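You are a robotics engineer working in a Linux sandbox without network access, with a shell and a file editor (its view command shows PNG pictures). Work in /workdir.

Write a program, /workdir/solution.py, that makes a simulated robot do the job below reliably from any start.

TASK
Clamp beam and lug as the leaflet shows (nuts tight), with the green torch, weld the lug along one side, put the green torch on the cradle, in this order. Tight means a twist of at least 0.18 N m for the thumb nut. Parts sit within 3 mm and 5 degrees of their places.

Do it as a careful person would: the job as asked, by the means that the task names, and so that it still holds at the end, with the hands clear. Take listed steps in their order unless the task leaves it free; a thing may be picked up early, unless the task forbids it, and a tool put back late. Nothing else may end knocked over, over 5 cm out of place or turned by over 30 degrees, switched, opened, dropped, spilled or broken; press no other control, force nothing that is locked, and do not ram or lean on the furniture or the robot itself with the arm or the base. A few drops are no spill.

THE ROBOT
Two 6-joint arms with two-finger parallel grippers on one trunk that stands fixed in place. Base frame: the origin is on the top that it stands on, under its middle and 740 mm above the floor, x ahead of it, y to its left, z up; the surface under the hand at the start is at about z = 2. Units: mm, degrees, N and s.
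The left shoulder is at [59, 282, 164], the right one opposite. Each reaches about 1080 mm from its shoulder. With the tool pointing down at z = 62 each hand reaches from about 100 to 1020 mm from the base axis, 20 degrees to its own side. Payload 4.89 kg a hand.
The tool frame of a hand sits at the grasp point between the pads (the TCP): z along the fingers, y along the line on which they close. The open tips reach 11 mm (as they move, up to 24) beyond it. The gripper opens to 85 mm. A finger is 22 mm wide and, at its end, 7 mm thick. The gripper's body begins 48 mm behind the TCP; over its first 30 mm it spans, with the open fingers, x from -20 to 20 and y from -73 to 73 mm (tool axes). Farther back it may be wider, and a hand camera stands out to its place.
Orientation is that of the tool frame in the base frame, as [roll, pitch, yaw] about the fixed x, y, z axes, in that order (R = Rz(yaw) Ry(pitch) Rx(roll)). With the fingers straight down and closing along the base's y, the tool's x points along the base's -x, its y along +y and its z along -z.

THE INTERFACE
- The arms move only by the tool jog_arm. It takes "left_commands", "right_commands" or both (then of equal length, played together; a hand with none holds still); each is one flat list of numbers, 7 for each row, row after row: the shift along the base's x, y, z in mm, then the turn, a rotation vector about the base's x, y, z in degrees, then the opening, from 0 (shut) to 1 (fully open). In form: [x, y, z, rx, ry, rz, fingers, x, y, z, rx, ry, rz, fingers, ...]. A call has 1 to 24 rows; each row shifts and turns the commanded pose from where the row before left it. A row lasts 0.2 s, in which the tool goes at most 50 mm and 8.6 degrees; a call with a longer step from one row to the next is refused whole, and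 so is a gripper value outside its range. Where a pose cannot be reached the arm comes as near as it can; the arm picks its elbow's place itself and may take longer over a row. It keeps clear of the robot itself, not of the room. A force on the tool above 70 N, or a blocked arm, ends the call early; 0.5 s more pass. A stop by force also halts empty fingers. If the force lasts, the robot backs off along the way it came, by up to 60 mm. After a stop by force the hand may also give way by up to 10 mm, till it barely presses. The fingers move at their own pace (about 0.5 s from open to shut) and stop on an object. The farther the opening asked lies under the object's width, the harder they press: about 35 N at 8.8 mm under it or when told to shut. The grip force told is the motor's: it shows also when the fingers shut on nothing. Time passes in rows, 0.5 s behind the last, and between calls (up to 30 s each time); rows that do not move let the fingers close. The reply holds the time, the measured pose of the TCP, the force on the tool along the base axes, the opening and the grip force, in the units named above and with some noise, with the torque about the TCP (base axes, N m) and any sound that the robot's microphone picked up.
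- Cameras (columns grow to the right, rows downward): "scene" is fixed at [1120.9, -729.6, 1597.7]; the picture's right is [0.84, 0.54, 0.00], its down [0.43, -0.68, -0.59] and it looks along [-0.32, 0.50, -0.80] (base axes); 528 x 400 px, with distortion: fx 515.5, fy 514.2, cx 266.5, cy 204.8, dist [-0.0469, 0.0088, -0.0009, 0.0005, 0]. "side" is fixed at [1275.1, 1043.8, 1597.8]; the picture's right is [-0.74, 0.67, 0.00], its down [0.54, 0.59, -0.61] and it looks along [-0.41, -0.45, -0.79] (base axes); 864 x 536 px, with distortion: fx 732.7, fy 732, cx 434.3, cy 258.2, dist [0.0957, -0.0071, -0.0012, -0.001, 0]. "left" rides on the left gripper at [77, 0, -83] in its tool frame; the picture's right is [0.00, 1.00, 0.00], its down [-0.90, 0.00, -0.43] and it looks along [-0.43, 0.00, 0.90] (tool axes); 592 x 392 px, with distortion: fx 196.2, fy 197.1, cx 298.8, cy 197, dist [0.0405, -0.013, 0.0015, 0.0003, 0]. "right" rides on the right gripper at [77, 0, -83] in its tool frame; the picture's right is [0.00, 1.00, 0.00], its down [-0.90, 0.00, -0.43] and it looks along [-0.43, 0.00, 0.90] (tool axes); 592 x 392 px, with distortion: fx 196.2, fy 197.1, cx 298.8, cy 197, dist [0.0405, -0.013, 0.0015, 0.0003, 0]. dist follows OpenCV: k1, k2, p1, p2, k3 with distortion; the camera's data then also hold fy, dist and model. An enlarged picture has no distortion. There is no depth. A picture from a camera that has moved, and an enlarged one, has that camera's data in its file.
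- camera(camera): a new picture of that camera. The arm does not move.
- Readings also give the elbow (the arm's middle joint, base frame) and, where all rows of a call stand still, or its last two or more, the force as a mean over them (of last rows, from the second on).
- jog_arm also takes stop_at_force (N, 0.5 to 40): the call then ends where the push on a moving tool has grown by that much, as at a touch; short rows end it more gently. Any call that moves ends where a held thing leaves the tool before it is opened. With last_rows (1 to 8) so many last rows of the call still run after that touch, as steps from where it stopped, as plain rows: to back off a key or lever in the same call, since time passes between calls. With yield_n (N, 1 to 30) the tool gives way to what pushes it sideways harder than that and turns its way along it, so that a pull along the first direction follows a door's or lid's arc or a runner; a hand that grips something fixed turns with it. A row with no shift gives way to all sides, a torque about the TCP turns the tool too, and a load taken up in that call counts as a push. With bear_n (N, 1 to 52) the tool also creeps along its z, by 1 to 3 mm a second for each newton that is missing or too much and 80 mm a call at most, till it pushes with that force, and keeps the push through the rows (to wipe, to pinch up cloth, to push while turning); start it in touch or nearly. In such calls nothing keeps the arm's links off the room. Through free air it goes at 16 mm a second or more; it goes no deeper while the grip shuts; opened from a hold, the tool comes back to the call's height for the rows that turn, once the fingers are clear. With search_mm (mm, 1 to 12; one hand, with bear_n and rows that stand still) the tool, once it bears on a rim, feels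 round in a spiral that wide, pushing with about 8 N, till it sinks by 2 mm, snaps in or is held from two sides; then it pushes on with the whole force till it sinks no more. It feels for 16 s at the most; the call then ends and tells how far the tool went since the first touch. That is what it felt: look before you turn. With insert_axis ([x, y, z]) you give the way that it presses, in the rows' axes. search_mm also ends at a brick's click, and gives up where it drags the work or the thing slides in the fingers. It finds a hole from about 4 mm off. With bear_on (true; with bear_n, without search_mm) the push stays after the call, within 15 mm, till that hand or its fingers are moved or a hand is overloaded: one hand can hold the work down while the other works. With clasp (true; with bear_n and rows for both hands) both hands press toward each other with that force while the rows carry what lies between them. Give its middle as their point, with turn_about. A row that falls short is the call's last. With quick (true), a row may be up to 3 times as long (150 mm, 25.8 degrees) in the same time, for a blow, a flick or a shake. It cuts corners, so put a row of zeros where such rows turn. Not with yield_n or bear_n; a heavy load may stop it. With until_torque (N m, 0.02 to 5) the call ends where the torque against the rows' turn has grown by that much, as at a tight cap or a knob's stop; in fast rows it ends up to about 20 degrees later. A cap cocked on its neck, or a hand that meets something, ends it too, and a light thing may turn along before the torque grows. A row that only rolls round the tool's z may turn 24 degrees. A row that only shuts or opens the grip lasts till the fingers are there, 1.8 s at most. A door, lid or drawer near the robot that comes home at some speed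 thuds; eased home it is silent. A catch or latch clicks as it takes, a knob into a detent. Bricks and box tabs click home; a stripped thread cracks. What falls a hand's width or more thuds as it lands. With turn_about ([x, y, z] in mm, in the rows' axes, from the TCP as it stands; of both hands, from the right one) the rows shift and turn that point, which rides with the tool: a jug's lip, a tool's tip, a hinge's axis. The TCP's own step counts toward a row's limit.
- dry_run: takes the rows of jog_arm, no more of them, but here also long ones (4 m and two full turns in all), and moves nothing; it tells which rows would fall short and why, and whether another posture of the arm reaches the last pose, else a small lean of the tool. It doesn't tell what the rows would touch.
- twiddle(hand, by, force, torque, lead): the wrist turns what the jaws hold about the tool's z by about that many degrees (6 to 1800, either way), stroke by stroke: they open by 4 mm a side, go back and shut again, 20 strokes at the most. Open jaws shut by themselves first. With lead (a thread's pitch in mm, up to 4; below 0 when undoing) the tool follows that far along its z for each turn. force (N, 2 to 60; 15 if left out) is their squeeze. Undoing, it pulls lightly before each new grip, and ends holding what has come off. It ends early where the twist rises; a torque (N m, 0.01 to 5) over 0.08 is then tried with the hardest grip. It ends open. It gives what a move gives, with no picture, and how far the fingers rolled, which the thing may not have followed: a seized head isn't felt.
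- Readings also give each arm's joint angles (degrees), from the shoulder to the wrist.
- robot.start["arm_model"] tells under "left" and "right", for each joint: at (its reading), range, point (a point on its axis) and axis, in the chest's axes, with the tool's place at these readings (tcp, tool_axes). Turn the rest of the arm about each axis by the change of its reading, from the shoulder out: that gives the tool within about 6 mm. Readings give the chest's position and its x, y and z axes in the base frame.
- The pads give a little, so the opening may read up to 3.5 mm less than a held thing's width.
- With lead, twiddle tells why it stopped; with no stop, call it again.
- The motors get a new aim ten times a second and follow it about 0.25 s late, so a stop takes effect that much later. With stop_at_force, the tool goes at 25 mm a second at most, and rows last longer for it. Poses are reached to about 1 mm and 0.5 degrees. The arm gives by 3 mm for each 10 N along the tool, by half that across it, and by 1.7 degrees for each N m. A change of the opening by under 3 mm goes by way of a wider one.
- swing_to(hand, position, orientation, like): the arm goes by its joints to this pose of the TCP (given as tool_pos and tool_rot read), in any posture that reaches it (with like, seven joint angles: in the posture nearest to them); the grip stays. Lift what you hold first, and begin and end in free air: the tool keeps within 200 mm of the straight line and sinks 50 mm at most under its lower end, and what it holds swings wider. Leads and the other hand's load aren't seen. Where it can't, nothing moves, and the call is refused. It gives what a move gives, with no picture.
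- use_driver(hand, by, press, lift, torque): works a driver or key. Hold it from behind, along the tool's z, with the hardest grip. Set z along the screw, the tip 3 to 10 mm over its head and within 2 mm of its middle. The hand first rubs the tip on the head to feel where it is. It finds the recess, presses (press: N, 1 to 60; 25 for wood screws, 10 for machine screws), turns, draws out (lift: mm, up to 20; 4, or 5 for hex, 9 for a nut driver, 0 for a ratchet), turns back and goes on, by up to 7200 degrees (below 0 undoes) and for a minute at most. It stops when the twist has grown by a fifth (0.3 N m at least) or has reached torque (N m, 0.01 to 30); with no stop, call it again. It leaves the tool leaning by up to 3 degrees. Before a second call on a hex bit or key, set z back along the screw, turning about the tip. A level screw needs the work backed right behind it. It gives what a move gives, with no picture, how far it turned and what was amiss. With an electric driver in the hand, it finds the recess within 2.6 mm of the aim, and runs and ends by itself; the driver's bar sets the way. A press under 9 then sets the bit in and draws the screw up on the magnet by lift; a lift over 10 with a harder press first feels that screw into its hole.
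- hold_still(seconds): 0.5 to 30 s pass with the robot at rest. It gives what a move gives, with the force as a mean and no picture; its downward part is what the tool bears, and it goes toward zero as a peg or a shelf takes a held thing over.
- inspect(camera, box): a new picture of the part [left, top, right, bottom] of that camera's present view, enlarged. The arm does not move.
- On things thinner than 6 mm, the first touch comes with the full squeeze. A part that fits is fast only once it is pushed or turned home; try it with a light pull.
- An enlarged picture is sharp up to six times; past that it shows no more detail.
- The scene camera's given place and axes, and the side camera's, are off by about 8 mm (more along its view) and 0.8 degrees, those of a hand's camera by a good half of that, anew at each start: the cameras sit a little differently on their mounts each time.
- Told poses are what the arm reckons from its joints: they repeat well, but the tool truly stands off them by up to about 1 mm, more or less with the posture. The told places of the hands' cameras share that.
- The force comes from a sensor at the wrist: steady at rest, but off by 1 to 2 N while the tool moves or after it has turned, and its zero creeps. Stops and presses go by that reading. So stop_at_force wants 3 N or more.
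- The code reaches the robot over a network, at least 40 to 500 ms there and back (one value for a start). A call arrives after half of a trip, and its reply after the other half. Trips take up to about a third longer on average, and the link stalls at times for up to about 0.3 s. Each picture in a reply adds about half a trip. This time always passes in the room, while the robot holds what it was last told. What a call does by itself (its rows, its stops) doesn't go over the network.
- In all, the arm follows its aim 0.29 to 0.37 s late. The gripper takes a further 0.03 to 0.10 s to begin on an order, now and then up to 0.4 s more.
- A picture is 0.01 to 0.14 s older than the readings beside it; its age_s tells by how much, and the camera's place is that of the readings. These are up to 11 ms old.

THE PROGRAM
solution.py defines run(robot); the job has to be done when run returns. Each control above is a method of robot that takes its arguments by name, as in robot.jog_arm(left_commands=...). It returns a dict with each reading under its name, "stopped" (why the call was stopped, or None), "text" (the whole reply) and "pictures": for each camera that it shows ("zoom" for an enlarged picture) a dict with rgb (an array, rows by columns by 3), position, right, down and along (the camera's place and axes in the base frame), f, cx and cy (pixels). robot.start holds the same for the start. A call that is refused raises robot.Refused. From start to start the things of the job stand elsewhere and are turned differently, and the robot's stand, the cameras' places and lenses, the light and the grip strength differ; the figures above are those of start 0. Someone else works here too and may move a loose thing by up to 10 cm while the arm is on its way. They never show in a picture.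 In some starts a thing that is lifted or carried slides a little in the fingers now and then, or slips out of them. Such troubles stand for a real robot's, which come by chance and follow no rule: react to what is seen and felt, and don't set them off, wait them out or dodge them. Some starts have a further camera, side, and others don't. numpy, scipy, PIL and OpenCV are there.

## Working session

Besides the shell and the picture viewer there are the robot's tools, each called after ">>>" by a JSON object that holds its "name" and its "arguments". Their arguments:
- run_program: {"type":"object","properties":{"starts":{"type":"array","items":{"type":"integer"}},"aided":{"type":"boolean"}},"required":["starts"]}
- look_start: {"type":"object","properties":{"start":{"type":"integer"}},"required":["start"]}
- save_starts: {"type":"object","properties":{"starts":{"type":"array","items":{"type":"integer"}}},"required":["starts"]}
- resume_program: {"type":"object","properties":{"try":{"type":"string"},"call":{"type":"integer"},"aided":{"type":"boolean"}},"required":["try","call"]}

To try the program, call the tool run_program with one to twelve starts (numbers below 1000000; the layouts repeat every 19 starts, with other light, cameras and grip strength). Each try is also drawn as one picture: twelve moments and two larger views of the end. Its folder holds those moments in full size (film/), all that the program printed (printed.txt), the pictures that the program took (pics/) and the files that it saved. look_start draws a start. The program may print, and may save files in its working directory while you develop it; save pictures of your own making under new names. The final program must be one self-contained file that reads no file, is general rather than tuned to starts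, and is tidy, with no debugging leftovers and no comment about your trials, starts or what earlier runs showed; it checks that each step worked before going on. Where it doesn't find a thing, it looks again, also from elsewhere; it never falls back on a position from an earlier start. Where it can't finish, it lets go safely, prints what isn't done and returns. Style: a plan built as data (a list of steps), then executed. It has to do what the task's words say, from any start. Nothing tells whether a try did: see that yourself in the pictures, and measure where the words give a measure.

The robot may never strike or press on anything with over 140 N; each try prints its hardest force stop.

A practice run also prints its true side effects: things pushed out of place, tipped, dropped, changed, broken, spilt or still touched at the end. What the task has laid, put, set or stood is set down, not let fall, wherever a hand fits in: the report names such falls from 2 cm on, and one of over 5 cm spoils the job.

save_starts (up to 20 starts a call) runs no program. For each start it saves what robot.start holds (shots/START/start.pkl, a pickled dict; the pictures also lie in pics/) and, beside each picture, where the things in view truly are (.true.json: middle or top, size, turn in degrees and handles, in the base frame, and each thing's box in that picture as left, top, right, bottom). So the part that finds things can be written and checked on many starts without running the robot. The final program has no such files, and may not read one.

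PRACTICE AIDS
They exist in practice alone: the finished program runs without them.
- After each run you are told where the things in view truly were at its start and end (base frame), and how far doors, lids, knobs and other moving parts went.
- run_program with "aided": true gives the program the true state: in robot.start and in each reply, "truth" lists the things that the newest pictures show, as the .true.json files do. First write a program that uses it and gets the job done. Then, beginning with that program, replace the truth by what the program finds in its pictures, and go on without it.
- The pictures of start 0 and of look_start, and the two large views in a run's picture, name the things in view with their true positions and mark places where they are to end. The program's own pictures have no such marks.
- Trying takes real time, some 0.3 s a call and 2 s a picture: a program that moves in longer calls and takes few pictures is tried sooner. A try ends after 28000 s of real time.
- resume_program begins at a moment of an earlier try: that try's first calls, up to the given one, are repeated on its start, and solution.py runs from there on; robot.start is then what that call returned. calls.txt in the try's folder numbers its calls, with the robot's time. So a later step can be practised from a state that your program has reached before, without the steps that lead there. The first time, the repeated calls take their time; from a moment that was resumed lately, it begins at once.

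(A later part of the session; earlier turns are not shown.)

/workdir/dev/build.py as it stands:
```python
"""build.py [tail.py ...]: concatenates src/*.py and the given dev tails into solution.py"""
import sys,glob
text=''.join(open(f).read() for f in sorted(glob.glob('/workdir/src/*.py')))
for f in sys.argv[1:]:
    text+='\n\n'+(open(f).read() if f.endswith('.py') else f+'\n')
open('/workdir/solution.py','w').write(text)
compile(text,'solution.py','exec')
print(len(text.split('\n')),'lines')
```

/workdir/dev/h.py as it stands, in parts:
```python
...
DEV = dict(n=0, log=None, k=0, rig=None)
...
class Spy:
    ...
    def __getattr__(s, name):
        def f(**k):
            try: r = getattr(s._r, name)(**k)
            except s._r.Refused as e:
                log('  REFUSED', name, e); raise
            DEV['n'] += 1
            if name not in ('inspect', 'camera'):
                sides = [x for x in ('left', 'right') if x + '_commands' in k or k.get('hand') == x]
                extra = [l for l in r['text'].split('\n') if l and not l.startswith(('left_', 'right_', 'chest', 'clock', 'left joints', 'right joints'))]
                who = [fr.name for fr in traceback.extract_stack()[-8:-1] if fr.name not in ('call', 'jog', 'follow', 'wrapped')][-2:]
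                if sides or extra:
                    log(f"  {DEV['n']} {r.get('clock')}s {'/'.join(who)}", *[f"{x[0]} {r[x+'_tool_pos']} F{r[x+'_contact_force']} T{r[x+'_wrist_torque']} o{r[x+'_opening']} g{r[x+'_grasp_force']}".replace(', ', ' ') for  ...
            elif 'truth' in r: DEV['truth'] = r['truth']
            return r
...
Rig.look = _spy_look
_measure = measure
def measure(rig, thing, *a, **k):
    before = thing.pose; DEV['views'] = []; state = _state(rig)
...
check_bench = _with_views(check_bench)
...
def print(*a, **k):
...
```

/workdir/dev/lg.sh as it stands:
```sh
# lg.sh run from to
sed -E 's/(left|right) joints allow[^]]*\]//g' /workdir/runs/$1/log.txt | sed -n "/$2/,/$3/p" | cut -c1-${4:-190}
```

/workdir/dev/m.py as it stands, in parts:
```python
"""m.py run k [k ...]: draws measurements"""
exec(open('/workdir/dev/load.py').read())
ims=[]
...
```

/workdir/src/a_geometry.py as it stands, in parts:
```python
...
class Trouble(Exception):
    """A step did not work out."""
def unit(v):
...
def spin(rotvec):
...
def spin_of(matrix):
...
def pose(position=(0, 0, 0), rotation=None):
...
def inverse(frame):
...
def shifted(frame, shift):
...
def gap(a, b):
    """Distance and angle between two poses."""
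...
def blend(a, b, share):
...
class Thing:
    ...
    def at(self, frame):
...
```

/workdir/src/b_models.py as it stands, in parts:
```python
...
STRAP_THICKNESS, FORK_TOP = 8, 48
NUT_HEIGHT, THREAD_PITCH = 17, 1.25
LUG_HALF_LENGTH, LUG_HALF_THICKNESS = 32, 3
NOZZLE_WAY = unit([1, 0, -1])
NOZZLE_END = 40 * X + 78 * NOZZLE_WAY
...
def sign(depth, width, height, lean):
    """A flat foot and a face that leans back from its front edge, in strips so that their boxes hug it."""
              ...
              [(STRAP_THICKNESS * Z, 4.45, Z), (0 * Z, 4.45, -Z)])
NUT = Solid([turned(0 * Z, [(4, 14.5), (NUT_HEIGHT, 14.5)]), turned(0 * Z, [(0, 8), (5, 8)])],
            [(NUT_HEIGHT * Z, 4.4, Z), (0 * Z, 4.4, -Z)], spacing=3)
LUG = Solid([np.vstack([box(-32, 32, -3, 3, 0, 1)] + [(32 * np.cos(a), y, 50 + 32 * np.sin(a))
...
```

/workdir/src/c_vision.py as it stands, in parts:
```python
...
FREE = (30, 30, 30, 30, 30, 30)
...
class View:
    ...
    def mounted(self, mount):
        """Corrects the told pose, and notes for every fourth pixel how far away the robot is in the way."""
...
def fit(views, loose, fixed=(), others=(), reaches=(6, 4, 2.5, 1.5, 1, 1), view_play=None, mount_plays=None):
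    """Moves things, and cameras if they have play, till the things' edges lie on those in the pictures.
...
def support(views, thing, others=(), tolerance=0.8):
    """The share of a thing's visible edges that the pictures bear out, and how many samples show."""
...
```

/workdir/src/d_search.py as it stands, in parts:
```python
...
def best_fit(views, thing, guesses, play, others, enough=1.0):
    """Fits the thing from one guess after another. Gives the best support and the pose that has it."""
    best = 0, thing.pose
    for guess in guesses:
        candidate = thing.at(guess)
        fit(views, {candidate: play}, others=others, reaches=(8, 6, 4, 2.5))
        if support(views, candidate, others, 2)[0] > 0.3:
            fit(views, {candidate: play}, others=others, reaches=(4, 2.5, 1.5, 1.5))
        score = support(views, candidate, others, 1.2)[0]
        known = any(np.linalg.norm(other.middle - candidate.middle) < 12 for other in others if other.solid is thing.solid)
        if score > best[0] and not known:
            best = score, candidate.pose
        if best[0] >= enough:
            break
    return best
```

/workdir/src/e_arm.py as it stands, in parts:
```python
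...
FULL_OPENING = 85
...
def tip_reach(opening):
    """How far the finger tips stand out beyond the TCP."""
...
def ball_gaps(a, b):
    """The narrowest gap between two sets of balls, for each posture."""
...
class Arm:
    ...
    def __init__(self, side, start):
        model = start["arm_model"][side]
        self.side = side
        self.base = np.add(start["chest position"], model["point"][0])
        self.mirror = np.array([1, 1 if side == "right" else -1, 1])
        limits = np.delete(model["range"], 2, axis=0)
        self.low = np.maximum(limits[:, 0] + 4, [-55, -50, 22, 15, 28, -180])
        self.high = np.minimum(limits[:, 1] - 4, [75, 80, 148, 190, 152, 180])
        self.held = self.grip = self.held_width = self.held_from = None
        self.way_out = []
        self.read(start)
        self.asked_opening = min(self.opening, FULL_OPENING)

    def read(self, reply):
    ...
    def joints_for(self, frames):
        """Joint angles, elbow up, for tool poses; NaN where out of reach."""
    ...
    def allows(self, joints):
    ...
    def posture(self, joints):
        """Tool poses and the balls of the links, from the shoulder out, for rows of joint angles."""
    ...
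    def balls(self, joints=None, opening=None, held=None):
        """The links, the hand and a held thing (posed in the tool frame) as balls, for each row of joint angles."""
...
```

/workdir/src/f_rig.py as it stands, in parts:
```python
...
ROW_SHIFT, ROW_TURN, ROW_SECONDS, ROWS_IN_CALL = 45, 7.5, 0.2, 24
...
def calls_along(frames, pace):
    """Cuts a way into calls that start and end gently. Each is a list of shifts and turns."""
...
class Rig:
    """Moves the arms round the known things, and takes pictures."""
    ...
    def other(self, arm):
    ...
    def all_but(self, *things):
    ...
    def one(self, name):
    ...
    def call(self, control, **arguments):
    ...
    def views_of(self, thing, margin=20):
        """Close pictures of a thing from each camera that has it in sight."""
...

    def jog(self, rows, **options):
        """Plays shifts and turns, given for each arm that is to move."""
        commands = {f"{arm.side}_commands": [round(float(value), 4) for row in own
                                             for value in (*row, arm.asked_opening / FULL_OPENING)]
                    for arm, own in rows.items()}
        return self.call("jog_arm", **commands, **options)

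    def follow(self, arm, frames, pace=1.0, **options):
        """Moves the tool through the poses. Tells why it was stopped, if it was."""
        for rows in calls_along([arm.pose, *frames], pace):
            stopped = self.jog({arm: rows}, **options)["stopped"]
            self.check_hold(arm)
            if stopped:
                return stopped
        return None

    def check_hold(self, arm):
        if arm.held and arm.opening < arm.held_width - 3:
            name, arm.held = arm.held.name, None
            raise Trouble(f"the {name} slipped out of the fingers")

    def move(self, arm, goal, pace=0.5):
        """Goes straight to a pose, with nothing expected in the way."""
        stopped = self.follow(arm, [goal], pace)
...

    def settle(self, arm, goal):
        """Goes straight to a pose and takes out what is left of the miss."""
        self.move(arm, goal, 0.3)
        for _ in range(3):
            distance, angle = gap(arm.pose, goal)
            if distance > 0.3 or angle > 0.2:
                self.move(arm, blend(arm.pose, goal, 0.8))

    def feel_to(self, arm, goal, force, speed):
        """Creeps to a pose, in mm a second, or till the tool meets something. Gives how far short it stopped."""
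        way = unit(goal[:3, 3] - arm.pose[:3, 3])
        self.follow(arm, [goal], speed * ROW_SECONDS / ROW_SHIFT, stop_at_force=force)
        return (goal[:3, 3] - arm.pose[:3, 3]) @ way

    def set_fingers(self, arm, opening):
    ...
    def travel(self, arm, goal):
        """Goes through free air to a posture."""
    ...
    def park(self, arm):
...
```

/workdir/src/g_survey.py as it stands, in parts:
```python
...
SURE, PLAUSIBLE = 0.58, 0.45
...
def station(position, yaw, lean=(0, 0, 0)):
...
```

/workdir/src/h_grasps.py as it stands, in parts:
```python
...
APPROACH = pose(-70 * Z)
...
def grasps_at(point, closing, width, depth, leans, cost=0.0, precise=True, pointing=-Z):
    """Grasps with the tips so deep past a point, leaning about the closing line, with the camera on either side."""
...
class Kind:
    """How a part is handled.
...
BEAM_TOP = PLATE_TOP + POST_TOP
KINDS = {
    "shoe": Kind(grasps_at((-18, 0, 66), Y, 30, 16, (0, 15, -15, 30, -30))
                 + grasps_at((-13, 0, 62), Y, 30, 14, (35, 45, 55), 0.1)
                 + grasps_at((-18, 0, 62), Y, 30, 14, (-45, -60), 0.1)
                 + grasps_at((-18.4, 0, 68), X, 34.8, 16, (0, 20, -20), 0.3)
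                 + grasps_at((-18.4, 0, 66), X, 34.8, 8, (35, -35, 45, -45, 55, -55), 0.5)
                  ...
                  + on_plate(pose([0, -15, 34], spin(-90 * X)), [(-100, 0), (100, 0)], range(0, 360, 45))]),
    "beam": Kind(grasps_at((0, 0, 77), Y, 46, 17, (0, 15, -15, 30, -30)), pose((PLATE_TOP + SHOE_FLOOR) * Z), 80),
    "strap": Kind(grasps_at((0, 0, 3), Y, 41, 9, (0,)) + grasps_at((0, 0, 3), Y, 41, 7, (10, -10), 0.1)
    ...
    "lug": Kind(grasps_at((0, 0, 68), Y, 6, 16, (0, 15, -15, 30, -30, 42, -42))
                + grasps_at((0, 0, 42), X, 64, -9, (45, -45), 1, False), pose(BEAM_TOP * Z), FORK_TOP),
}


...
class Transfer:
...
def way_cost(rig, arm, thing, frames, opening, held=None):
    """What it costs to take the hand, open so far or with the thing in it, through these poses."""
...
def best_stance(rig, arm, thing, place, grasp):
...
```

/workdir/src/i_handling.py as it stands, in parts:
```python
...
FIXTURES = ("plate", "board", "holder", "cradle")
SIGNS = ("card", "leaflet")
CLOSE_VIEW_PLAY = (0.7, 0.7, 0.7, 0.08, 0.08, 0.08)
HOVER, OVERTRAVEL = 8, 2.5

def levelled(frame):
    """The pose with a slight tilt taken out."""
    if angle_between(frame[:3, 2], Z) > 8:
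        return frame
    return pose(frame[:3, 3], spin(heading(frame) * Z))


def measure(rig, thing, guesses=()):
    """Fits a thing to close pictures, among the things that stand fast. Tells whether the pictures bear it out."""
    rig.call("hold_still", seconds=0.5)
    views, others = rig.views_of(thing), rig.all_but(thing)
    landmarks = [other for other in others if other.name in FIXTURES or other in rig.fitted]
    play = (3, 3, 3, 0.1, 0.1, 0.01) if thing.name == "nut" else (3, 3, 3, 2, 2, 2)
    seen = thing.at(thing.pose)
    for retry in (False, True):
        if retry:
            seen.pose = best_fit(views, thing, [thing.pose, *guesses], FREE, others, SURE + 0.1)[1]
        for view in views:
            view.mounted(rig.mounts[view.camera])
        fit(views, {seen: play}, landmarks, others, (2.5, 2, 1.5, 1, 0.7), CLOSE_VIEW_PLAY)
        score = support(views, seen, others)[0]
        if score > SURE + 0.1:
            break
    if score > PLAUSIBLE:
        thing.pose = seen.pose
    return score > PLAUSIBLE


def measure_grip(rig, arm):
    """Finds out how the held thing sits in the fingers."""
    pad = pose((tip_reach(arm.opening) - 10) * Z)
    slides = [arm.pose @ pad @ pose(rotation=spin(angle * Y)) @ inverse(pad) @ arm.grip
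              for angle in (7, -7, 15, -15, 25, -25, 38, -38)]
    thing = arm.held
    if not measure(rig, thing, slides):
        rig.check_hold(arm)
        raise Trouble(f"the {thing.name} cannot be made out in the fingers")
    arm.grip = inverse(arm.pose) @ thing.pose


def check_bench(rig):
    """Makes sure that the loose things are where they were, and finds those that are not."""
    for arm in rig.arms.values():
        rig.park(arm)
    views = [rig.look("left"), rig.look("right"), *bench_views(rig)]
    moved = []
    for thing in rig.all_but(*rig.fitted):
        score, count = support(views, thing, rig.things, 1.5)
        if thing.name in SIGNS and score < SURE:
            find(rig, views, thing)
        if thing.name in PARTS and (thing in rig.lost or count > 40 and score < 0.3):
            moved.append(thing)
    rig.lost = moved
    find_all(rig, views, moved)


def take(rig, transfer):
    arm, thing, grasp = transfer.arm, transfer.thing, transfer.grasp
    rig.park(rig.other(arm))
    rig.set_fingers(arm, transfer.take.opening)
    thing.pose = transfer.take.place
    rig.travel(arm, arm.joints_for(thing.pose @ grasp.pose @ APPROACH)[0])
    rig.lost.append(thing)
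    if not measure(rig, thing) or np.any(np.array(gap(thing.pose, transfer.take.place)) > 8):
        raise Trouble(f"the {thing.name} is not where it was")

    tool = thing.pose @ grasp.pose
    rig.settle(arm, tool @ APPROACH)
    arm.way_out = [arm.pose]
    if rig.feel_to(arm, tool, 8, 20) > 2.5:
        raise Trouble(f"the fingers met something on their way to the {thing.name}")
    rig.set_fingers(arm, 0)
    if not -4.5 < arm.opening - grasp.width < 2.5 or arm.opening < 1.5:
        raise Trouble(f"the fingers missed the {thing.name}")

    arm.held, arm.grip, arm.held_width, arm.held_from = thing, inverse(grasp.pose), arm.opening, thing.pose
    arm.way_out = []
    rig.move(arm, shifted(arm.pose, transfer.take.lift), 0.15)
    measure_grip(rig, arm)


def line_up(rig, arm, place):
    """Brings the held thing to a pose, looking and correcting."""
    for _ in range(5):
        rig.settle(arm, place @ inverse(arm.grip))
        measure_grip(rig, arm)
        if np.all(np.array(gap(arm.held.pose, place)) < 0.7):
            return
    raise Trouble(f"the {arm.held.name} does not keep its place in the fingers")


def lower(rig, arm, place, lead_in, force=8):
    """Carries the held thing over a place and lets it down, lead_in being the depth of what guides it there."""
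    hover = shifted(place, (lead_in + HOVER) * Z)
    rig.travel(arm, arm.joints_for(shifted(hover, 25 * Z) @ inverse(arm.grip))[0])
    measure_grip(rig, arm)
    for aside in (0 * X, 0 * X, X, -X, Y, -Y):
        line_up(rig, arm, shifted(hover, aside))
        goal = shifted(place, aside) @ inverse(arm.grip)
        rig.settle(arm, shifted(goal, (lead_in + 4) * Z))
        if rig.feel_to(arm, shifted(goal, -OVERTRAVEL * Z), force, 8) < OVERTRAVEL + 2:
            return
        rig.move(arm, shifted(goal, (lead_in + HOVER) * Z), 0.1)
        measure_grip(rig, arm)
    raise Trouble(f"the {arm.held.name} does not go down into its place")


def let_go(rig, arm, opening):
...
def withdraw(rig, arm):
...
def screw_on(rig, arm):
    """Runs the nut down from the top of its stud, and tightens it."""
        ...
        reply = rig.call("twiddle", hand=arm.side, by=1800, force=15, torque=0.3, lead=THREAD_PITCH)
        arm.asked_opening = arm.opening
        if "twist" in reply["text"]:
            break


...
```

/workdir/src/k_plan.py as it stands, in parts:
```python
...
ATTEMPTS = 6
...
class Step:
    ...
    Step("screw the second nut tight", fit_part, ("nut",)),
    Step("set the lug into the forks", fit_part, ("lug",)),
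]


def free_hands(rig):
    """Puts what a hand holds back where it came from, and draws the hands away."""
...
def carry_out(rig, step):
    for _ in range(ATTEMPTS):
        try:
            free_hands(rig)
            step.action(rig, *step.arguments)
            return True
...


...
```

```bash
cd /workdir && cat > src/j_weld.py <<'E'


# ---------------------------------------------------------------- welding, and tidying up

STANDOFF, WELD_SPEED, RUN_OUT = 12.5, 5.5, 1
TRIGGER_GRASP = grasps_at((-37, -0.7, 0), Y, 31.5, 9, (27,))[1]
TRIGGER_FREE, TRIGGER_PRESSED = 54, 27
SIGN_TOLERANCE = 25


def torch_at_seam(rig, along, standoff):
    """The torch's pose with its nozzle aimed at 45 degrees into the corner on the lug's far side."""
    lug = rig.one("lug").pose
    outward = unit(lug[:3, 1] * [1, 1, 0] * np.sign(lug[0, 1]))
    axes = np.column_stack([-outward, np.cross(outward, Z), Z])
    corner = np.append(lug[:2, 3], BEAM_TOP) + LUG_HALF_THICKNESS * outward + along * axes[:, 1]
    return pose(corner - axes @ (NOZZLE_END + standoff * NOZZLE_WAY), axes)


def take_torch(rig):
    if not rig.arms["left"].held:
        check_bench(rig)
        arm, torch, grasp = rig.arms["left"], rig.one("torch"), KINDS["torch"].grasps[0]
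        stance = best_stance(rig, arm, torch, torch.pose, grasp)
        take(rig, Transfer(arm, torch, grasp, stance, stance, True, stance.cost))


def weld(rig):
    """The left hand guides the torch; the right one goes along with it and pinches the trigger."""
    take_torch(rig)
    holder, helper = rig.arms["left"], rig.arms["right"]
    torch, reach = holder.held, LUG_HALF_LENGTH + RUN_OUT
    rig.travel(holder, holder.joints_for(torch_at_seam(rig, -reach, 70) @ inverse(holder.grip))[0])
    measure_grip(rig, holder)
    line_up(rig, holder, torch_at_seam(rig, -reach, STANDOFF))

    rig.set_fingers(helper, TRIGGER_FREE)
    rig.travel(helper, helper.joints_for(torch.pose @ TRIGGER_GRASP.pose @ pose(-45 * Z))[0])
    line_up(rig, holder, torch_at_seam(rig, -reach, STANDOFF))
    helper.way_out = [helper.pose]
    if rig.feel_to(helper, torch.pose @ TRIGGER_GRASP.pose, 6, 15) > 2.5:
        raise Trouble("the fingers met something on their way to the trigger")

    seam = torch_at_seam(rig, reach, STANDOFF)[:3, 3] - torch_at_seam(rig, -reach, STANDOFF)[:3, 3]
    count = int(np.ceil(2 * reach / (WELD_SPEED * ROW_SECONDS)))
    rows = np.vstack([np.zeros((4, 6)), np.tile([*seam / count, 0, 0, 0], (count, 1))])
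    helper.asked_opening = TRIGGER_PRESSED
    try:
        for part in np.array_split(rows, int(np.ceil(len(rows) / ROWS_IN_CALL))):
            stopped = rig.jog({holder: part, helper: part})["stopped"]
            if stopped or abs(helper.opening - TRIGGER_GRASP.width) > 1.8:
                raise Trouble(f"the weld was cut short ({stopped})")
    finally:
        rig.set_fingers(helper, TRIGGER_FREE)
    withdraw(rig, helper)
    measure_grip(rig, holder)
    rig.park(helper)
    rig.move(holder, torch_at_seam(rig, reach, 70) @ inverse(holder.grip), 0.2)


def hang_up_torch(rig):
    take_torch(rig)
    arm, torch = rig.arms["left"], rig.one("torch")
    lower(rig, arm, rig.homes["torch"], KINDS["torch"].lead_in)
    let_go(rig, arm, TRIGGER_FREE)
    if not measure(rig, torch) or np.any(np.array(gap(torch.pose, rig.homes["torch"])) > 4):
        raise Trouble("the torch does not lie in its cradle")
    rig.lost.remove(torch)


def push_back(rig, sign):
    """Slides a sign back to where it stood, with two finger tips at the foot of its face."""
    home = rig.homes[sign.name]
    touch = pose([sign.solid.highs[:, 0].max() + 7, 0, 8 + tip_reach(FULL_OPENING)], np.diag([1.0, -1, -1]))
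    start = sign.pose @ pose(10 * X) @ touch
    end = home @ pose(12 * X) @ touch
    frames = [shifted(start, 110 * Z), start, sign.pose @ touch, home @ touch, end, shifted(end, 110 * Z)]
    costs = {arm: way_cost(rig, arm, sign, frames, FULL_OPENING) for arm in rig.arms.values()}
    arm = min(costs, key=costs.get)
    if costs[arm] == np.inf:
        raise Trouble(f"no hand can reach the {sign.name}")
    rig.set_fingers(arm, FULL_OPENING)
    rig.travel(arm, arm.joints_for(frames[0])[0])
    arm.way_out = frames[:1]
    if rig.feel_to(arm, start, 8, 24) < 3:
        for frame in frames[2:4]:
            rig.feel_to(arm, frame, 10, 18)
        arm.way_out = frames[4:]
    withdraw(rig, arm)


def restore_signs(rig):
    """The left shoulder shoves the card when the arm reaches far to the left."""
    for _ in range(3):
        check_bench(rig)
        shoved = [thing for thing in rig.things
                  if thing.name in SIGNS and gap(thing.pose, rig.homes[thing.name])[0] > SIGN_TOLERANCE]
        if not shoved:
            return
        push_back(rig, shoved[0])
    raise Trouble(f"the {shoved[0].name} does not go back to its place")
E
python - <<'E'
def sub(p,*pairs):
    s=open(p).read()
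    for a,b in pairs:
        assert a in s,(p,a)
        s=s.replace(a,b)
    open(p,'w').write(s)
import inspect
open('/workdir/dev/ed.py','w').write('''def sub(p,*pairs):
    p='/workdir/'+p; s=open(p).read()
    for a,b in pairs:
        assert a in s,(p,a)
        s=s.replace(a,b)
    open(p,'w').write(s)
def between(p,a,b,new):
    p='/workdir/'+p; s=open(p).read()
    i=s.index(a); j=s.index(b,i+1) if b else len(s)
    open(p,'w').write(s[:i]+new+s[j:])
''')
exec(open('/workdir/dev/ed.py').read())
sub('src/b_models.py',("[(4, 14.5), (NUT_HEIGHT, 14.5)]","[(4, 14.2), (NUT_HEIGHT, 14.2)]"),("[(NUT_HEIGHT * Z, 4.4, Z), (0 * Z, 4.4, -Z)], spacing=3)","[(NUT_HEIGHT * Z, 4.8, Z), (0 * Z, 4.8, -Z)] * 2, spacing=3)"))
sub('src/h_grasps.py',("pose(BEAM_TOP * Z), FORK_TOP),\n","pose(BEAM_TOP * Z), FORK_TOP),\n    \"torch\": Kind(grasps_at((-88, 0, 0), Y, 30.2, 14, (-33,))[1:], None, 20),\n"),("grasps_at((0, 0, 77), Y, 46, 17,","grasps_at((0, 0, 77), Y, 46, 25,"))
sub('src/e_arm.py',("        self.asked_opening =","        self.aim = self.pose\n        self.asked_opening ="))
between('src/f_rig.py','    def jog(','    def check_hold','''    def jog(self, rows, **options):
        """Plays shifts and turns, given for each arm that is to move, and keeps track of the commanded poses."""
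        commands = {f"{arm.side}_commands": [round(float(value), 4) for row in own
                                             for value in (*row, arm.asked_opening / FULL_OPENING)]
                    for arm, own in rows.items()}
        reply = self.call("jog_arm", **commands, **options)
        for arm, own in rows.items():
            for row in own:
                arm.aim = pose(arm.aim[:3, 3] + row[:3], spin(row[3:]) @ arm.aim[:3, :3])
            astray = reply["stopped"] or max(gap(arm.aim, arm.pose)) > 4
            arm.aim = blend(arm.aim, arm.pose, 1 if astray else 0.15)
        return reply

    def follow(self, arm, frames, pace=1.0, **options):
        """Moves the tool through the poses. Tells why it was stopped, if it was."""
        for rows in calls_along([arm.aim, *frames], pace):
            stopped = self.jog({arm: rows}, **options)["stopped"]
            self.check_hold(arm)
            if stopped:
                return stopped
        return None

''')
between('src/f_rig.py','    def settle(','    def feel_to','')
sub('src/d_search.py',("""        candidate = thing.at(guess)
""","""        candidate = thing.at(guess)
"""))
between('src/i_handling.py','def levelled','def check_bench','''def measure(rig, thing, guesses=()):
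    """Fits a thing to close pictures, among the things that stand fast. Tells whether the pictures bear it out."""
    rig.call("hold_still", seconds=0.5)
    views, others = rig.views_of(thing), rig.all_but(thing)
    landmarks = [other for other in others if other.name in FIXTURES or other in rig.fitted]
    freedom = np.array([1, 1, 1, 0, 0, 0] if thing.name == "nut" else [1] * 6) + 1e-4
    best, found = PLAUSIBLE, None
    for retry in (False, True):
        seen = thing.at(best_fit(views, thing, [thing.pose, *guesses], freedom * FREE, others, CLEAR)[1] if retry else thing.pose)
        for view in views:
            view.mounted(rig.mounts[view.camera])
        fit(views, {seen: freedom * CLOSE_PLAY}, landmarks, others, (2.5, 2, 1.5, 1, 0.7), CLOSE_VIEW_PLAY)
        score = support(views, seen, others)[0]
        if score > best:
            best, found = score + 0.05, seen.pose
        if score > CLEAR:
            break
    if found is not None:
        thing.pose = found
    return found is not None


def measure_grip(rig, arm):
    """Finds out how the held thing sits in the fingers. Gives by how many mm or degrees that has changed."""
    pad = pose((tip_reach(arm.opening) - 12) * Z)
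    slides = [arm.pose @ pad @ pose(rotation=spin(angle * Y)) @ inverse(pad) @ arm.grip
              for angle in (7, -7, 15, -15, 25, -25, 38, -38)]
    thing, before = arm.held, arm.grip
    seen = measure(rig, thing, slides)
    rig.check_hold(arm)
    if not seen:
        raise Trouble(f"the {thing.name} cannot be made out in the fingers")
    arm.grip = inverse(arm.pose) @ thing.pose
    return max(gap(before, arm.grip))


''')
between('src/i_handling.py','def line_up','def lower','''def line_up(rig, arm, place):
    """Brings the held thing to a pose, looking and correcting."""
    for tolerance in (0.5, 0.6, 0.8, 1, 1.5):
        rig.move(arm, place @ inverse(arm.grip), 0.2)
        if measure_grip(rig, arm) < tolerance:
            return
    raise Trouble(f"the {arm.held.name} does not keep its place in the fingers")


''')
sub('src/i_handling.py',("CLOSE_VIEW_PLAY = (","CLEAR = 0.68\nCLOSE_PLAY = (3, 3, 3, 2, 2, 2)\nCLOSE_VIEW_PLAY = ("),("rig.settle(arm, tool @ APPROACH)","rig.move(arm, tool @ APPROACH)"),
 ("        rig.settle(arm, shifted(goal, (lead_in + 4) * Z))\n","        rig.move(arm, shifted(goal, (lead_in + 5) * Z))\n"),
 ("        arm.asked_opening = arm.opening\n","        arm.aim, arm.asked_opening = arm.pose, arm.opening\n"))
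sub('src/k_plan.py',('''fit_part, ("lug",)),
''','''fit_part, ("lug",)),
    Step("weld the lug along one side", weld),
    Step("put the torch on its cradle", hang_up_torch),
    Step("leave the card and the leaflet where they stood", restore_signs),
'''),("""    for _ in range(ATTEMPTS):
        try:
            free_hands(rig)
""","""    for attempt in range(ATTEMPTS):
        try:
            if attempt:
                free_hands(rig)
"""))
sub('dev/h.py',("_measure = measure\n","""_jog = Rig.jog
def _spy_jog(self, rows, **o):
    aims = {a: a.aim[:3, 3] + np.sum(r, axis=0)[:3] for a, r in rows.items()}
    DEV['aims'] = {a.side: p for a, p in aims.items()}
    try: return _jog(self, rows, **o)
    finally: DEV['aims'] = {}
Rig.jog = _spy_jog
_measure = measure
"""),("{r[x+'_tool_pos']} F","{r[x+'_tool_pos']} e{(r[x+'_tool_pos']-DEV.get('aims',{}).get(x,np.array(r[x+'_tool_pos']))).round(1).tolist()} F"),("'follow', 'wrapped')","'follow', 'wrapped', '_spy_jog')"),("if sides or extra:","if name == 'hold_still' and DEV['rig']: sides = [x for x, a in DEV['rig'].arms.items() if a.held]\n                if sides or extra:"))
E
python dev/build.py dev/h.py "ATTEMPTS=3"
```

```text
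1716 lines
```

>>> {"name": "run_program", "arguments": {"starts": [4,6,0,9]}}

```text
start 4: the program ran to its end; ended at 268 s after 143 calls; force stops 0; side effects: none; picture: runs/009_start4/film.png
truly, at the start (base frame, mm): beam shoe middle [659.0, -260.0, 61.0], turned 174.0 degrees; forked strap middle [374.0, -47.0, 24.0], turned -72.0 degrees; beam shoe middle [671.0, -70.0, 60.0], turned -74.0 degrees; forked strap middle [396.0, -198.0, 24.0], turned -148.0 degrees; narrow beam middle [686.0, 89.0, 40.0], turned 97.0 degrees; lifting lug middle [390.0, 410.0, 49.0], turned 90.0 degrees; thumb nut middle [693.0, 439.0, 9.0], turned 23.0 degrees; thumb nut middle [648.0, 283.0, 9.0], turned -74.0 degrees; green torch middle [553.0, 482.0, 63.0], turned 115.0 degrees; cradle top [553.0, 482.0, 69.0], turned 115.0 degrees; weld card middle [191.0, 230.0, 84.0], turned 90.0 degrees; leaflet middle [184.0, -143.0, 133.0], turned 91.0 degrees; green torch trigger middle [551.0, 502.0, 85.0], slid to -0.0 (shut 0.0, open 5.0); bench welder switch middle [296.0, 682.0, 188.0], turned to 90.0 degrees (shut 0.0, open 90.0)
truly, at the end (base frame, mm): beam shoe middle [490.0, 256.0, 89.0], turned 90.0 degrees; forked strap middle [374.0, -47.0, 24.0], turned -72.0 degrees; beam shoe middle [490.0, 44.0, 89.0], turned -90.0 degrees; forked strap middle [396.0, -198.0, 24.0], turned -148.0 degrees; narrow beam middle [640.0, 81.0, 23.0], turned 89.0 degrees; lifting lug middle [390.0, 410.0, 49.0], turned 90.0 degrees; thumb nut middle [693.0, 439.0, 9.0], turned 23.0 degrees; thumb nut middle [648.0, 283.0, 9.0], turned -74.0 degrees; green torch middle [553.0, 482.0, 63.0], turned 115.0 degrees; cradle top [553.0, 482.0, 69.0],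 turned 115.0 degrees; leaflet middle [184.0, -143.0, 133.0], turned 91.0 degrees; weld card middle [197.0, 232.0, 84.0], turned 88.0 degrees
truly, parts that move: green torch trigger slides from 0 (shut) to 5 (open) mm: -0 at the start, -0 to -0 on the way, -0 at the end; bench welder switch turns from 0 (shut) to 90 (open) degrees: 90 at the start, 90 to 90 on the way, 90 at the end
lay the beam into the shoes: the beam slipped out of the fingers
lay the beam into the shoes: no hand can take the beam as it lies
lay the beam into the shoes: no hand can take the beam as it lies
Not done: lay the beam into the shoes; put the first strap on its stud; put the second strap on its stud; screw the first nut tight; screw the second nut tight; set the lug into the forks; weld the lug along one side; put the torch on its cradle; leave the card and the leaflet where they stood

start 6: the program ran to its end; ended at 889 s after 442 calls; force stops 0; side effects: lw card was pushed out of place; picture: runs/009_start6/film.png
truly, at the start (base frame, mm): beam shoe middle [687.0, -134.0, 59.0], turned 136.0 degrees; forked strap middle [544.0, -111.0, 47.0], turned -168.0 degrees; beam shoe middle [680.0, 28.0, 59.0], turned -150.0 degrees; forked strap middle [403.0, 1.0, 24.0], turned 84.0 degrees; narrow beam middle [641.0, 244.0, 40.0], turned 94.0 degrees; lifting lug middle [390.0, 510.0, 49.0], turned 90.0 degrees; thumb nut middle [563.0, 451.0, 9.0], turned 12.0 degrees; thumb nut middle [660.0, 481.0, 9.0], turned -175.0 degrees; green torch middle [553.0, 582.0, 63.0], turned 115.0 degrees; cradle top [553.0, 582.0, 69.0], turned 115.0 degrees; leaflet middle [196.0, -66.0, 133.0], turned 95.0 degrees; green torch trigger middle [551.0, 602.0, 85.0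], slid to -0.0 (shut 0.0, open 5.0)
truly, at the end (base frame, mm): beam shoe middle [490.0, 356.0, 89.0], turned 90.0 degrees; forked strap middle [490.0, 330.0, 151.0], turned 90.0 degrees; beam shoe middle [490.0, 144.0, 89.0], turned -90.0 degrees; forked strap middle [490.0, 171.0, 151.0], turned -91.0 degrees; narrow beam middle [490.0, 250.0, 92.0], turned 90.0 degrees; lifting lug middle [491.0, 250.0, 173.0], turned -90.0 degrees; thumb nut middle [490.0, 130.0, 149.0], turned -28.0 degrees; thumb nut middle [490.0, 370.0, 149.0], turned -97.0 degrees; green torch middle [554.0, 582.0, 63.0], turned 115.0 degrees; cradle top [553.0, 582.0, 69.0], turned 115.0 degrees; green torch trigger middle [552.0, 602.0, 85.0], slid to -0.0 (shut 0.0, open 5.0); weld card middle [273.0, 348.0, 84.0], turned 103.0 degrees
truly, parts that move: green torch trigger slides from 0 (shut) to 5 (open) mm: -0 at the start, -0 to -0 on the way, -0 at the end; bench welder switch turns from 0 (shut) to 90 (open) degrees: 90 at the start, 90 to 90 on the way, 90 at the end
stand the second shoe in its ringed holes: the shoe is not where it was
weld the lug along one side: the right arm did not arrive (None)
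weld the lug along one side: the left arm did not arrive (None)
weld the lug along one side: the left arm did not arrive (None)
Not done: weld the lug along one side; put the torch on its cradle; leave the card and the leaflet where they stood

start 0: the program ran to its end; ended at 376 s after 180 calls; force stops 0; side effects: none; picture: runs/009_start0/film.png
truly, at the start (base frame, mm): beam shoe middle [377.0, 31.0, 30.0], turned -69.0 degrees; forked strap middle [589.0, -181.0, 30.0], turned 104.0 degrees; beam shoe middle [649.0, 154.0, 30.0], turned -83.0 degrees; forked strap middle [667.0, -41.0, 30.0], turned 172.0 degrees; narrow beam middle [673.0, 254.0, 40.0], turned 107.0 degrees; lifting lug middle [390.0, 510.0, 49.0], turned 90.0 degrees; thumb nut middle [655.0, 498.0, 9.0], turned -53.0 degrees; thumb nut middle [572.0, 469.0, 9.0], turned 76.0 degrees; green torch middle [553.0, 582.0, 63.0], turned 115.0 degrees; cradle top [553.0, 582.0, 69.0], turned 115.0 degrees; leaflet middle [214.0, -113.0, 133.0], turned 87.0 degrees; green torch trigger middle [551.0, 602.0, 85.0], slid to -0.0 (shut 0.0, open 5.0)
truly, at the end (base frame, mm): beam shoe middle [490.0, 151.0, 72.0], turned -40.0 degrees; forked strap middle [589.0, -181.0, 30.0], turned 104.0 degrees; beam shoe middle [649.0, 154.0, 30.0], turned -83.0 degrees; forked strap middle [667.0, -41.0, 30.0], turned 172.0 degrees; narrow beam middle [673.0, 254.0, 40.0], turned 107.0 degrees; lifting lug middle [390.0, 510.0, 49.0], turned 90.0 degrees; thumb nut middle [655.0, 498.0, 9.0], turned -53.0 degrees; thumb nut middle [572.0, 469.0, 9.0], turned 76.0 degrees; green torch middle [553.0, 582.0, 63.0], turned 115.0 degrees; cradle top [553.0, 582.0, 69.0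], turned 115.0 degrees; weld card middle [191.0, 330.0, 84.0], turned 90.0 degrees; leaflet middle [214.0, -113.0, 133.0], turned 87.0 degrees; green torch trigger middle [551.0, 602.0, 85.0], slid to -0.0 (shut 0.0, open 5.0)
truly, parts that move: green torch trigger slides from 0 (shut) to 5 (open) mm: -0 at the start, -0 to -0 on the way, -0 at the end
stand the first shoe in its ringed holes: the right arm did not arrive (None)
stand the first shoe in its ringed holes: the right arm did not arrive (None)
stand the first shoe in its ringed holes: the right arm did not arrive (None)
Not done: stand the first shoe in its ringed holes; stand the second shoe in its ringed holes; lay the beam into the shoes; put the first strap on its stud; put the second strap on its stud; screw the first nut tight; screw the second nut tight; set the lug into the forks; weld the lug along one side; put the torch on its cradle; leave the card and the leaflet where they stood

start 9: the program ran to its end; ended at 988 s after 530 calls; force stops 0; side effects: lw card was pushed out of place; lw card is still touched; picture: runs/009_start9/film.png
truly, at the start (base frame, mm): beam shoe middle [591.0, -198.0, 59.0], turned 136.0 degrees; forked strap middle [702.0, -94.0, 24.0], turned 103.0 degrees; beam shoe middle [652.0, 33.0, 59.0], turned -84.0 degrees; forked strap middle [423.0, -90.0, 32.0], turned 179.0 degrees; narrow beam middle [668.0, 291.0, 40.0], turned 70.0 degrees; lifting lug middle [390.0, 510.0, 49.0], turned 90.0 degrees; thumb nut middle [508.0, 476.0, 9.0], turned -123.0 degrees; thumb nut middle [584.0, 451.0, 9.0], turned 63.0 degrees; green torch middle [553.0, 582.0, 63.0], turned 115.0 degrees; cradle top [553.0, 582.0, 69.0], turned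 115.0 degrees; leaflet middle [198.0, -45.0, 133.0], turned 79.0 degrees; green torch trigger middle [551.0, 602.0, 85.0], slid to -0.0 (shut 0.0, open 5.0)
truly, at the end (base frame, mm): beam shoe middle [490.0, 356.0, 89.0], turned 90.0 degrees; forked strap middle [490.0, 329.0, 151.0], turned 90.0 degrees; beam shoe middle [490.0, 144.0, 89.0], turned -90.0 degrees; forked strap middle [490.0, 171.0, 151.0], turned -91.0 degrees; narrow beam middle [490.0, 250.0, 92.0], turned -90.0 degrees; lifting lug middle [491.0, 251.0, 173.0], turned -90.0 degrees; thumb nut middle [490.0, 370.0, 149.0], turned -64.0 degrees; thumb nut middle [490.0, 130.0, 149.0], turned 44.0 degrees; green torch middle [552.0, 581.0, 63.0], turned 115.0 degrees; cradle top [553.0, 582.0, 69.0], turned 115.0 degrees; green torch trigger middle [550.0, 601.0, 85.0], slid to -0.0 (shut 0.0, open 5.0); green torch lead middle [540.0, 808.0, 17.0]; bench welder switch middle [296.0, 782.0, 188.0], turned to 90.0 degrees (shut 0.0, open 90.0); weld card middle [272.0, 350.0, 84.0], turned 103.0 degrees
truly, parts that move: green torch trigger slides from 0 (shut) to 5 (open) mm: -0 at the start, -0 to -0 on the way, -0 at the end; bench welder switch turns from 0 (shut) to 90 (open) degrees: 90 at the start, 90 to 90 on the way, 90 at the end
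weld the lug along one side: the right arm did not arrive (None)
weld the lug along one side: the right arm did not arrive (None)
weld the lug along one side: the right arm did not arrive (None)
Not done: weld the lug along one side; put the torch on its cradle; leave the card and the leaflet where they stood
```

```bash
cd /workdir && sh dev/lg.sh 009_start6 "STEP 9" "!!" 330 | awk '/!!/{print;exit}1' | tail -22; sh dev/lg.sh 009_start9 "STEP 9" "!!" 330 | tail -4;  sh dev/lg.sh 009_start0 "STEP 1" "!!" 330 | tail -5; sh dev/lg.sh 009_start4 "STEP 3" "!!" 230 | tail -6
```

```text
STEP 9 weld the lug along one side (call 394, 894s)
  395 816.4s park/travel l [318.5 276.9 449.2] e[-0.4 0.1 0.6] F[-0.3 1.1 -2.8] T[-0.25 -0.09 -0.07] o24.1 g0.0
 find card True 6 views [239.5 338.8   0. ] h9.8 t0.0 0.74/1040 1s
 B53 leaflet 0.65/1269 beam 0.78/1047 shoe 0.76/819 strap 0.71/1567 strap 0.68/1385 nut 0.81/371 nut 0.75/451 lug 0.74/699 torch 0.62/1648 shoe 0.75/1090 card 0.75/1040
  402 821.5s take/set_fingers l [318.6 276.9 449.1] e[-0.3 0.1 0.4] F[-0.6 1.7 -2.9] T[-0.31 -0.13 -0.07] o48.0 g0.0
  403 825.5s take/travel l [645.3 624.9 152.7] e[-0.5 -0.0 0.4] F[1.7 0.5 -3.1] T[-0.28 0.5 -0.02] o48.0 g0.0
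 M54 torch True [526.1 569.8  84.5] h-155.0 t0.2 moved [-0.12  0.11 -0.73] [-0.73 -0.24 -0.11] le 0.77/314 si 0.67/380
  407 829.2s take/move l [645.4 626.0 152.1] e[-0.2 0.4 0.7] F[2.3 1.1 -2.6] T[-0.33 0.53 0.01] o48.0 g0.0
  408 834.1s take/feel_to l [611.2 609.0 92.4] e[0.3 -0.3 -0.4] F[-0.2 0.5 0.2] T[-0.04 -0.03 0.05] o48.0 g0.1
  409 835.3s take/set_fingers l [611.3 609.0 92.4] e[0.4 -0.3 -0.3] F[0.0 -0.4 0.0] T[0.02 -0.09 0.03] o30.0 g31.6
  410 838.4s take/move l [611.0 609.2 151.0] e[-0.3 0.2 -1.4] F[-0.8 -0.1 -5.2] T[0.04 -0.18 0.03] o30.0 g31.8
  411 839.5s measure/measure l [611.0 609.2 150.9] e[0.0 0.0 0.0] F[-1.1 -0.1 -4.7] T[0.06 -0.27 0.04] o30.0 g32.5
 M55 torch True [526.1 569.5 142.9] h-155.1 t0.3 moved [-0.05 -0.28  0.5 ] [ 0.09 -0.23 -0.04] sc 0.73/205 le 0.82/260 si 0.63/366
  415 844.6s weld/travel l [733.2 282.7 244.4] e[0.6 -0.3 0.2] F[-0.6 0.8 -4.5] T[0.0 -0.2 0.08] o30.0 g32.1
  416 845.8s measure/measure l [733.3 283.1 244.4] e[0.0 0.0 0.0] F[-0.3 0.5 -4.6] T[0.03 -0.15 0.07] o30.0 g31.7
 M56 torch True [640.1 282.7 237.2] h-179.8 t0.3 moved [0.64 0.23 0.6 ] [0.33 0.18 0.26] sc 0.67/359 ri 0.58/363 le 0.72/262 si 0.69/350
  421 851.4s line_up/move l [691.7 283.3 203.0] e[0.3 0.5 -0.3] F[0.1 -0.1 -3.8] T[0.05 -0.23 0.0] o30.0 g32.2
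  422 852.6s measure/measure l [691.6 283.3 202.8] e[0.0 0.0 0.0] F[0.1 -0.1 -4.0] T[0.06 -0.21 0.0] o30.0 g31.8
 M57 torch True [598.3 282.8 195.6] h-179.9 t0.5 moved [-0.24 -0.23 -0.13] [ 0.23 -0.09 -0.03] sc 0.68/357 ri 0.55/326 le 0.72/263 si 0.70/354
  427 856.4s weld/set_fingers r [319.1 -277.0 448.4] e[0.1 0.0 -0.2] F[0.8 0.5 -0.3] T[-0.08 0.12 -0.01] o54.0 g0.1
  428 861.0s weld/travel r [611.6 270.5 259.0] e[3.7 -12.5 9.8] F[0.7 1.0 -0.2] T[-0.15 0.09 -0.08] o54.0 g0.1 right hand out of reach, approached as far as the arm can: row 19 (row 19: the arm would meet the other arm; short by 15.0 mm and 0.0 degrees)
!! weld the lug along one side: the right arm did not arrive (None)
 M56 torch True [597.3 283.1 195.5] h-179.7 t0.2 moved [-0.1   0.13 -0.31] [ 0.45 -0.01  0.02] sc 0.70/369 ri 0.46/334 le 0.71/290 si 0.70/369
  415 805.6s weld/set_fingers r [318.7 -276.3 449.2] e[-0.3 0.6 0.5] F[3.7 -1.9 -0.6] T[0.21 0.33 0.0] o54.0 g0.1
  416 810.0s weld/travel r [611.2 269.7 261.1] e[4.2 -14.0 12.1] F[4.1 -2.5 -0.6] T[0.28 0.32 0.11] o54.0 g0.1 right hand out of reach, approached as far as the arm can: row 18 (row 18: the arm would meet the other arm; short by 4.0 mm and 0.0 degrees)
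!! weld the lug along one side: the right arm did not arrive (None)
  87 216.5s measure/measure r [473.9 166.3 122.7] e[0.0 0.0 0.0] F[0.2 1.6 -3.6] T[-0.04 0.14 -0.13] o30.0 g34.8
 M10 shoe True [523.5 115.9 128.7] h20.4 t89.9 moved [ 0.72 -1.32  0.31] [-0.11  0.01 -0.05] sc 0.80/347 ri 0.79/249 si 0.84/288
  91 220.9s lower/travel r [475.7 169.0 196.3] e[-5.4 -82.6 22.0] F[0.1 0.6 -4.5] T[0.0 0.07 -0.05] o30.0 g34.3 right hand out of reach, approached as far as the arm can: row 4 (row 4: the arm would meet the other arm; short by 18.0 mm and 0.0 degrees)
  92 222.4s lower/travel r [475.5 170.8 196.5] e[-9.5 -102.7 17.8] F[-0.9 0.7 -3.9] T[0.04 0.02 0.0] o30.0 g34.1 right hand out of reach, approached as far as the arm can: row 2 (row 2: the arm would meet the other arm; short by 8.0 mm and 3.0 degrees)
!! stand the first shoe in its ringed holes: the right arm did not arrive (None)
 M15 beam True [686.2  87.5  -0.4] h97.3 t0.1 moved [ 0.13  0.02 -0.57] [ 0.05  0.04 -0.02] sc 0.80/305 ri 0.84/286 le 0.89/112 si 0.75/322
  127 240.1s take/move l [686.2 87.8 143.5] e[-0.2 0.1 -0.3] F[0.4 0.6 0.2] T[-0.07 0.04 -0.02] o64.4 g0.1
  128 245.2s take/feel_to l [686.2 87.5 73.8] e[-0.1 -0.1 -0.0] F[-0.2 -0.1 0.2] T[0.03 -0.03 0.0] o64.4 g0.1
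  129 247.4s take/set_fingers l [685.7 87.6 74.0] e[-0.6 0.0 0.2] F[-0.8 0.1 2.7] T[0.06 0.01 0.02] o45.6 g42.5
  130 252.4s take/move l [686.5 87.9 190.6] e[0.8 0.3 -3.4] F[-0.9 -0.5 0.3] T[0.08 -0.13 0.0] o0.0 g31.6 stopped in row 20 (left hand): the held thing left the tool; the commanded pose is now the measured one
!! lay the beam into the shoes: the beam slipped out of the fingers
```

```bash
cd /workdir && cat > dev/x2.py <<'E'
import pickle, re
def run(robot):
    rig = Rig(robot); L, R = rig.arms["left"], rig.arms["right"]
    for a in (R, L): rig.park(a)
    rng = np.random.default_rng(int(robot.start["left_tool_pos"][0] * 10))
    def rows(frames): return [round(float(v), 3) for a, b in zip(frames, frames[1:]) for v in (*(b[:3, 3] - a[:3, 3]), *spin_of(b[:3, :3] @ a[:3, :3].T), 0.5)]
    out = []
    while len(out) < 220:
        p = np.array([rng.uniform(400, 700), rng.uniform(50, 300), rng.uniform(150, 330)])
        a = station(p, rng.uniform(-170, 170), np.append(rng.normal(size=2) * 20, 0))
        if rng.uniform() < 0.15: a = L.pose; p = a[:3, 3]
        b = station(p + rng.normal(size=3) * 70, rng.uniform(-170, 170), np.append(rng.normal(size=2) * 20, 0))
        ja, jb = L.joints_for(a)[0], R.joints_for(b)[0]
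        if not (L.allows(ja) and R.allows(jb)): continue
        way = np.linspace(R.joints, jb, 200)
        g = ball_gaps(R.balls(way, 42), L.balls(ja, 42))
        if g.min() > 0 or g[0] < 150: continue
        k0, k1 = np.argmax(g < 130), np.argmax(g < 0)
        jr = np.vstack([[R.joints] * 3, np.linspace(R.joints, way[k0], 4)[1:], np.linspace(way[k0], way[k1], 19)[1:]])
        jl = np.vstack([np.linspace(L.joints, ja, 4)[1:], [ja] * 21])
        try: r = robot.dry_run(left_commands=rows([L.pose, *L.posture(jl)[0]]), right_commands=rows([R.pose, *R.posture(jr)[0]]))
        except robot.Refused as e:
            print(e); return
        if not out: print({k: v for k, v in r.items() if k != "text"}.keys(), r["text"][:900])
        out.append((jl, jr, r["text"]))
    pickle.dump(out, open("guard.pkl", "wb"))
E
python dev/build.py dev/x2.py
```

```text
1620 lines
```

>>> {"name": "run_program", "arguments": {"starts": [4]}}

```text
start 4: the program ran to its end; ended at 128 s after 222 calls; force stops 0; side effects: none; picture: runs/010_start4/film.png
truly, at the start (base frame, mm): beam shoe middle [659.0, -260.0, 61.0], turned 174.0 degrees; forked strap middle [374.0, -47.0, 24.0], turned -72.0 degrees; beam shoe middle [671.0, -70.0, 60.0], turned -74.0 degrees; forked strap middle [396.0, -198.0, 24.0], turned -148.0 degrees; narrow beam middle [686.0, 89.0, 40.0], turned 97.0 degrees; lifting lug middle [390.0, 410.0, 49.0], turned 90.0 degrees; thumb nut middle [693.0, 439.0, 9.0], turned 23.0 degrees; thumb nut middle [648.0, 283.0, 9.0], turned -74.0 degrees; green torch middle [553.0, 482.0, 63.0], turned 115.0 degrees; cradle top [553.0, 482.0, 69.0], turned 115.0 degrees; weld card middle [191.0, 230.0, 84.0], turned 90.0 degrees;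 leaflet middle [184.0, -143.0, 133.0], turned 91.0 degrees; green torch trigger middle [551.0, 502.0, 85.0], slid to -0.0 (shut 0.0, open 5.0); bench welder switch middle [296.0, 682.0, 188.0], turned to 90.0 degrees (shut 0.0, open 90.0)
truly, at the end (base frame, mm): beam shoe middle [659.0, -260.0, 61.0], turned 174.0 degrees; forked strap middle [374.0, -47.0, 24.0], turned -72.0 degrees; beam shoe middle [671.0, -70.0, 60.0], turned -74.0 degrees; forked strap middle [396.0, -198.0, 24.0], turned -148.0 degrees; narrow beam middle [686.0, 89.0, 40.0], turned 97.0 degrees; lifting lug middle [390.0, 410.0, 49.0], turned 90.0 degrees; thumb nut middle [693.0, 439.0, 9.0], turned 23.0 degrees; thumb nut middle [648.0, 283.0, 9.0], turned -74.0 degrees; green torch middle [553.0, 482.0, 63.0], turned 115.0 degrees; cradle top [553.0, 482.0, 69.0], turned 115.0 degrees; leaflet middle [184.0, -143.0, 133.0], turned 91.0 degrees; weld card middle [191.0, 230.0, 84.0], turned 90.0 degrees
truly, parts that move: green torch trigger slides from 0 (shut) to 5 (open) mm: -0 at the start, -0 to -0 on the way, -0 at the end; bench welder switch turns from 0 (shut) to 90 (open) degrees: 90 at the start, 90 to 90 on the way, 90 at the end
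dict_keys(['stopped', 'every row is in reach', 'pictures']) every row is in reach
```

```bash
cd /workdir && cat > /tmp/c.py <<'E'
exec(open('/workdir/dev/load.py').read())
import re,collections
out=pickle.load(open('runs/010_start4/guard.pkl','rb'))
print(collections.Counter(re.sub(r'[-0-9.]+','N',t)[:110] for _,_,t in out).most_common(8))
for _,_,t in out[1:5]: print(t[:500])
E
python /tmp/c.py
```

```text
[('every row is in reach', 175), ('right hand would fall short: row N (row N: the arm would meet the other arm; short by N mm and N degrees; anot', 22), ('right hand would fall short: row N, N (row N: the arm would meet the other arm; short by N mm and N degrees; a', 16), ('right hand would fall short: row N, N, N (row N: the arm would meet the other arm; short by N mm and N degrees', 5), ('right hand would fall short: row N, N, N, N, N (row N: the arm would meet the other arm; short by N mm and N d', 1), ('right hand would fall short: row N, N, N, N (row N: the arm would meet the other arm; short by N mm and N degr', 1)]
every row is in reach
every row is in reach
every row is in reach
every row is in reach
```

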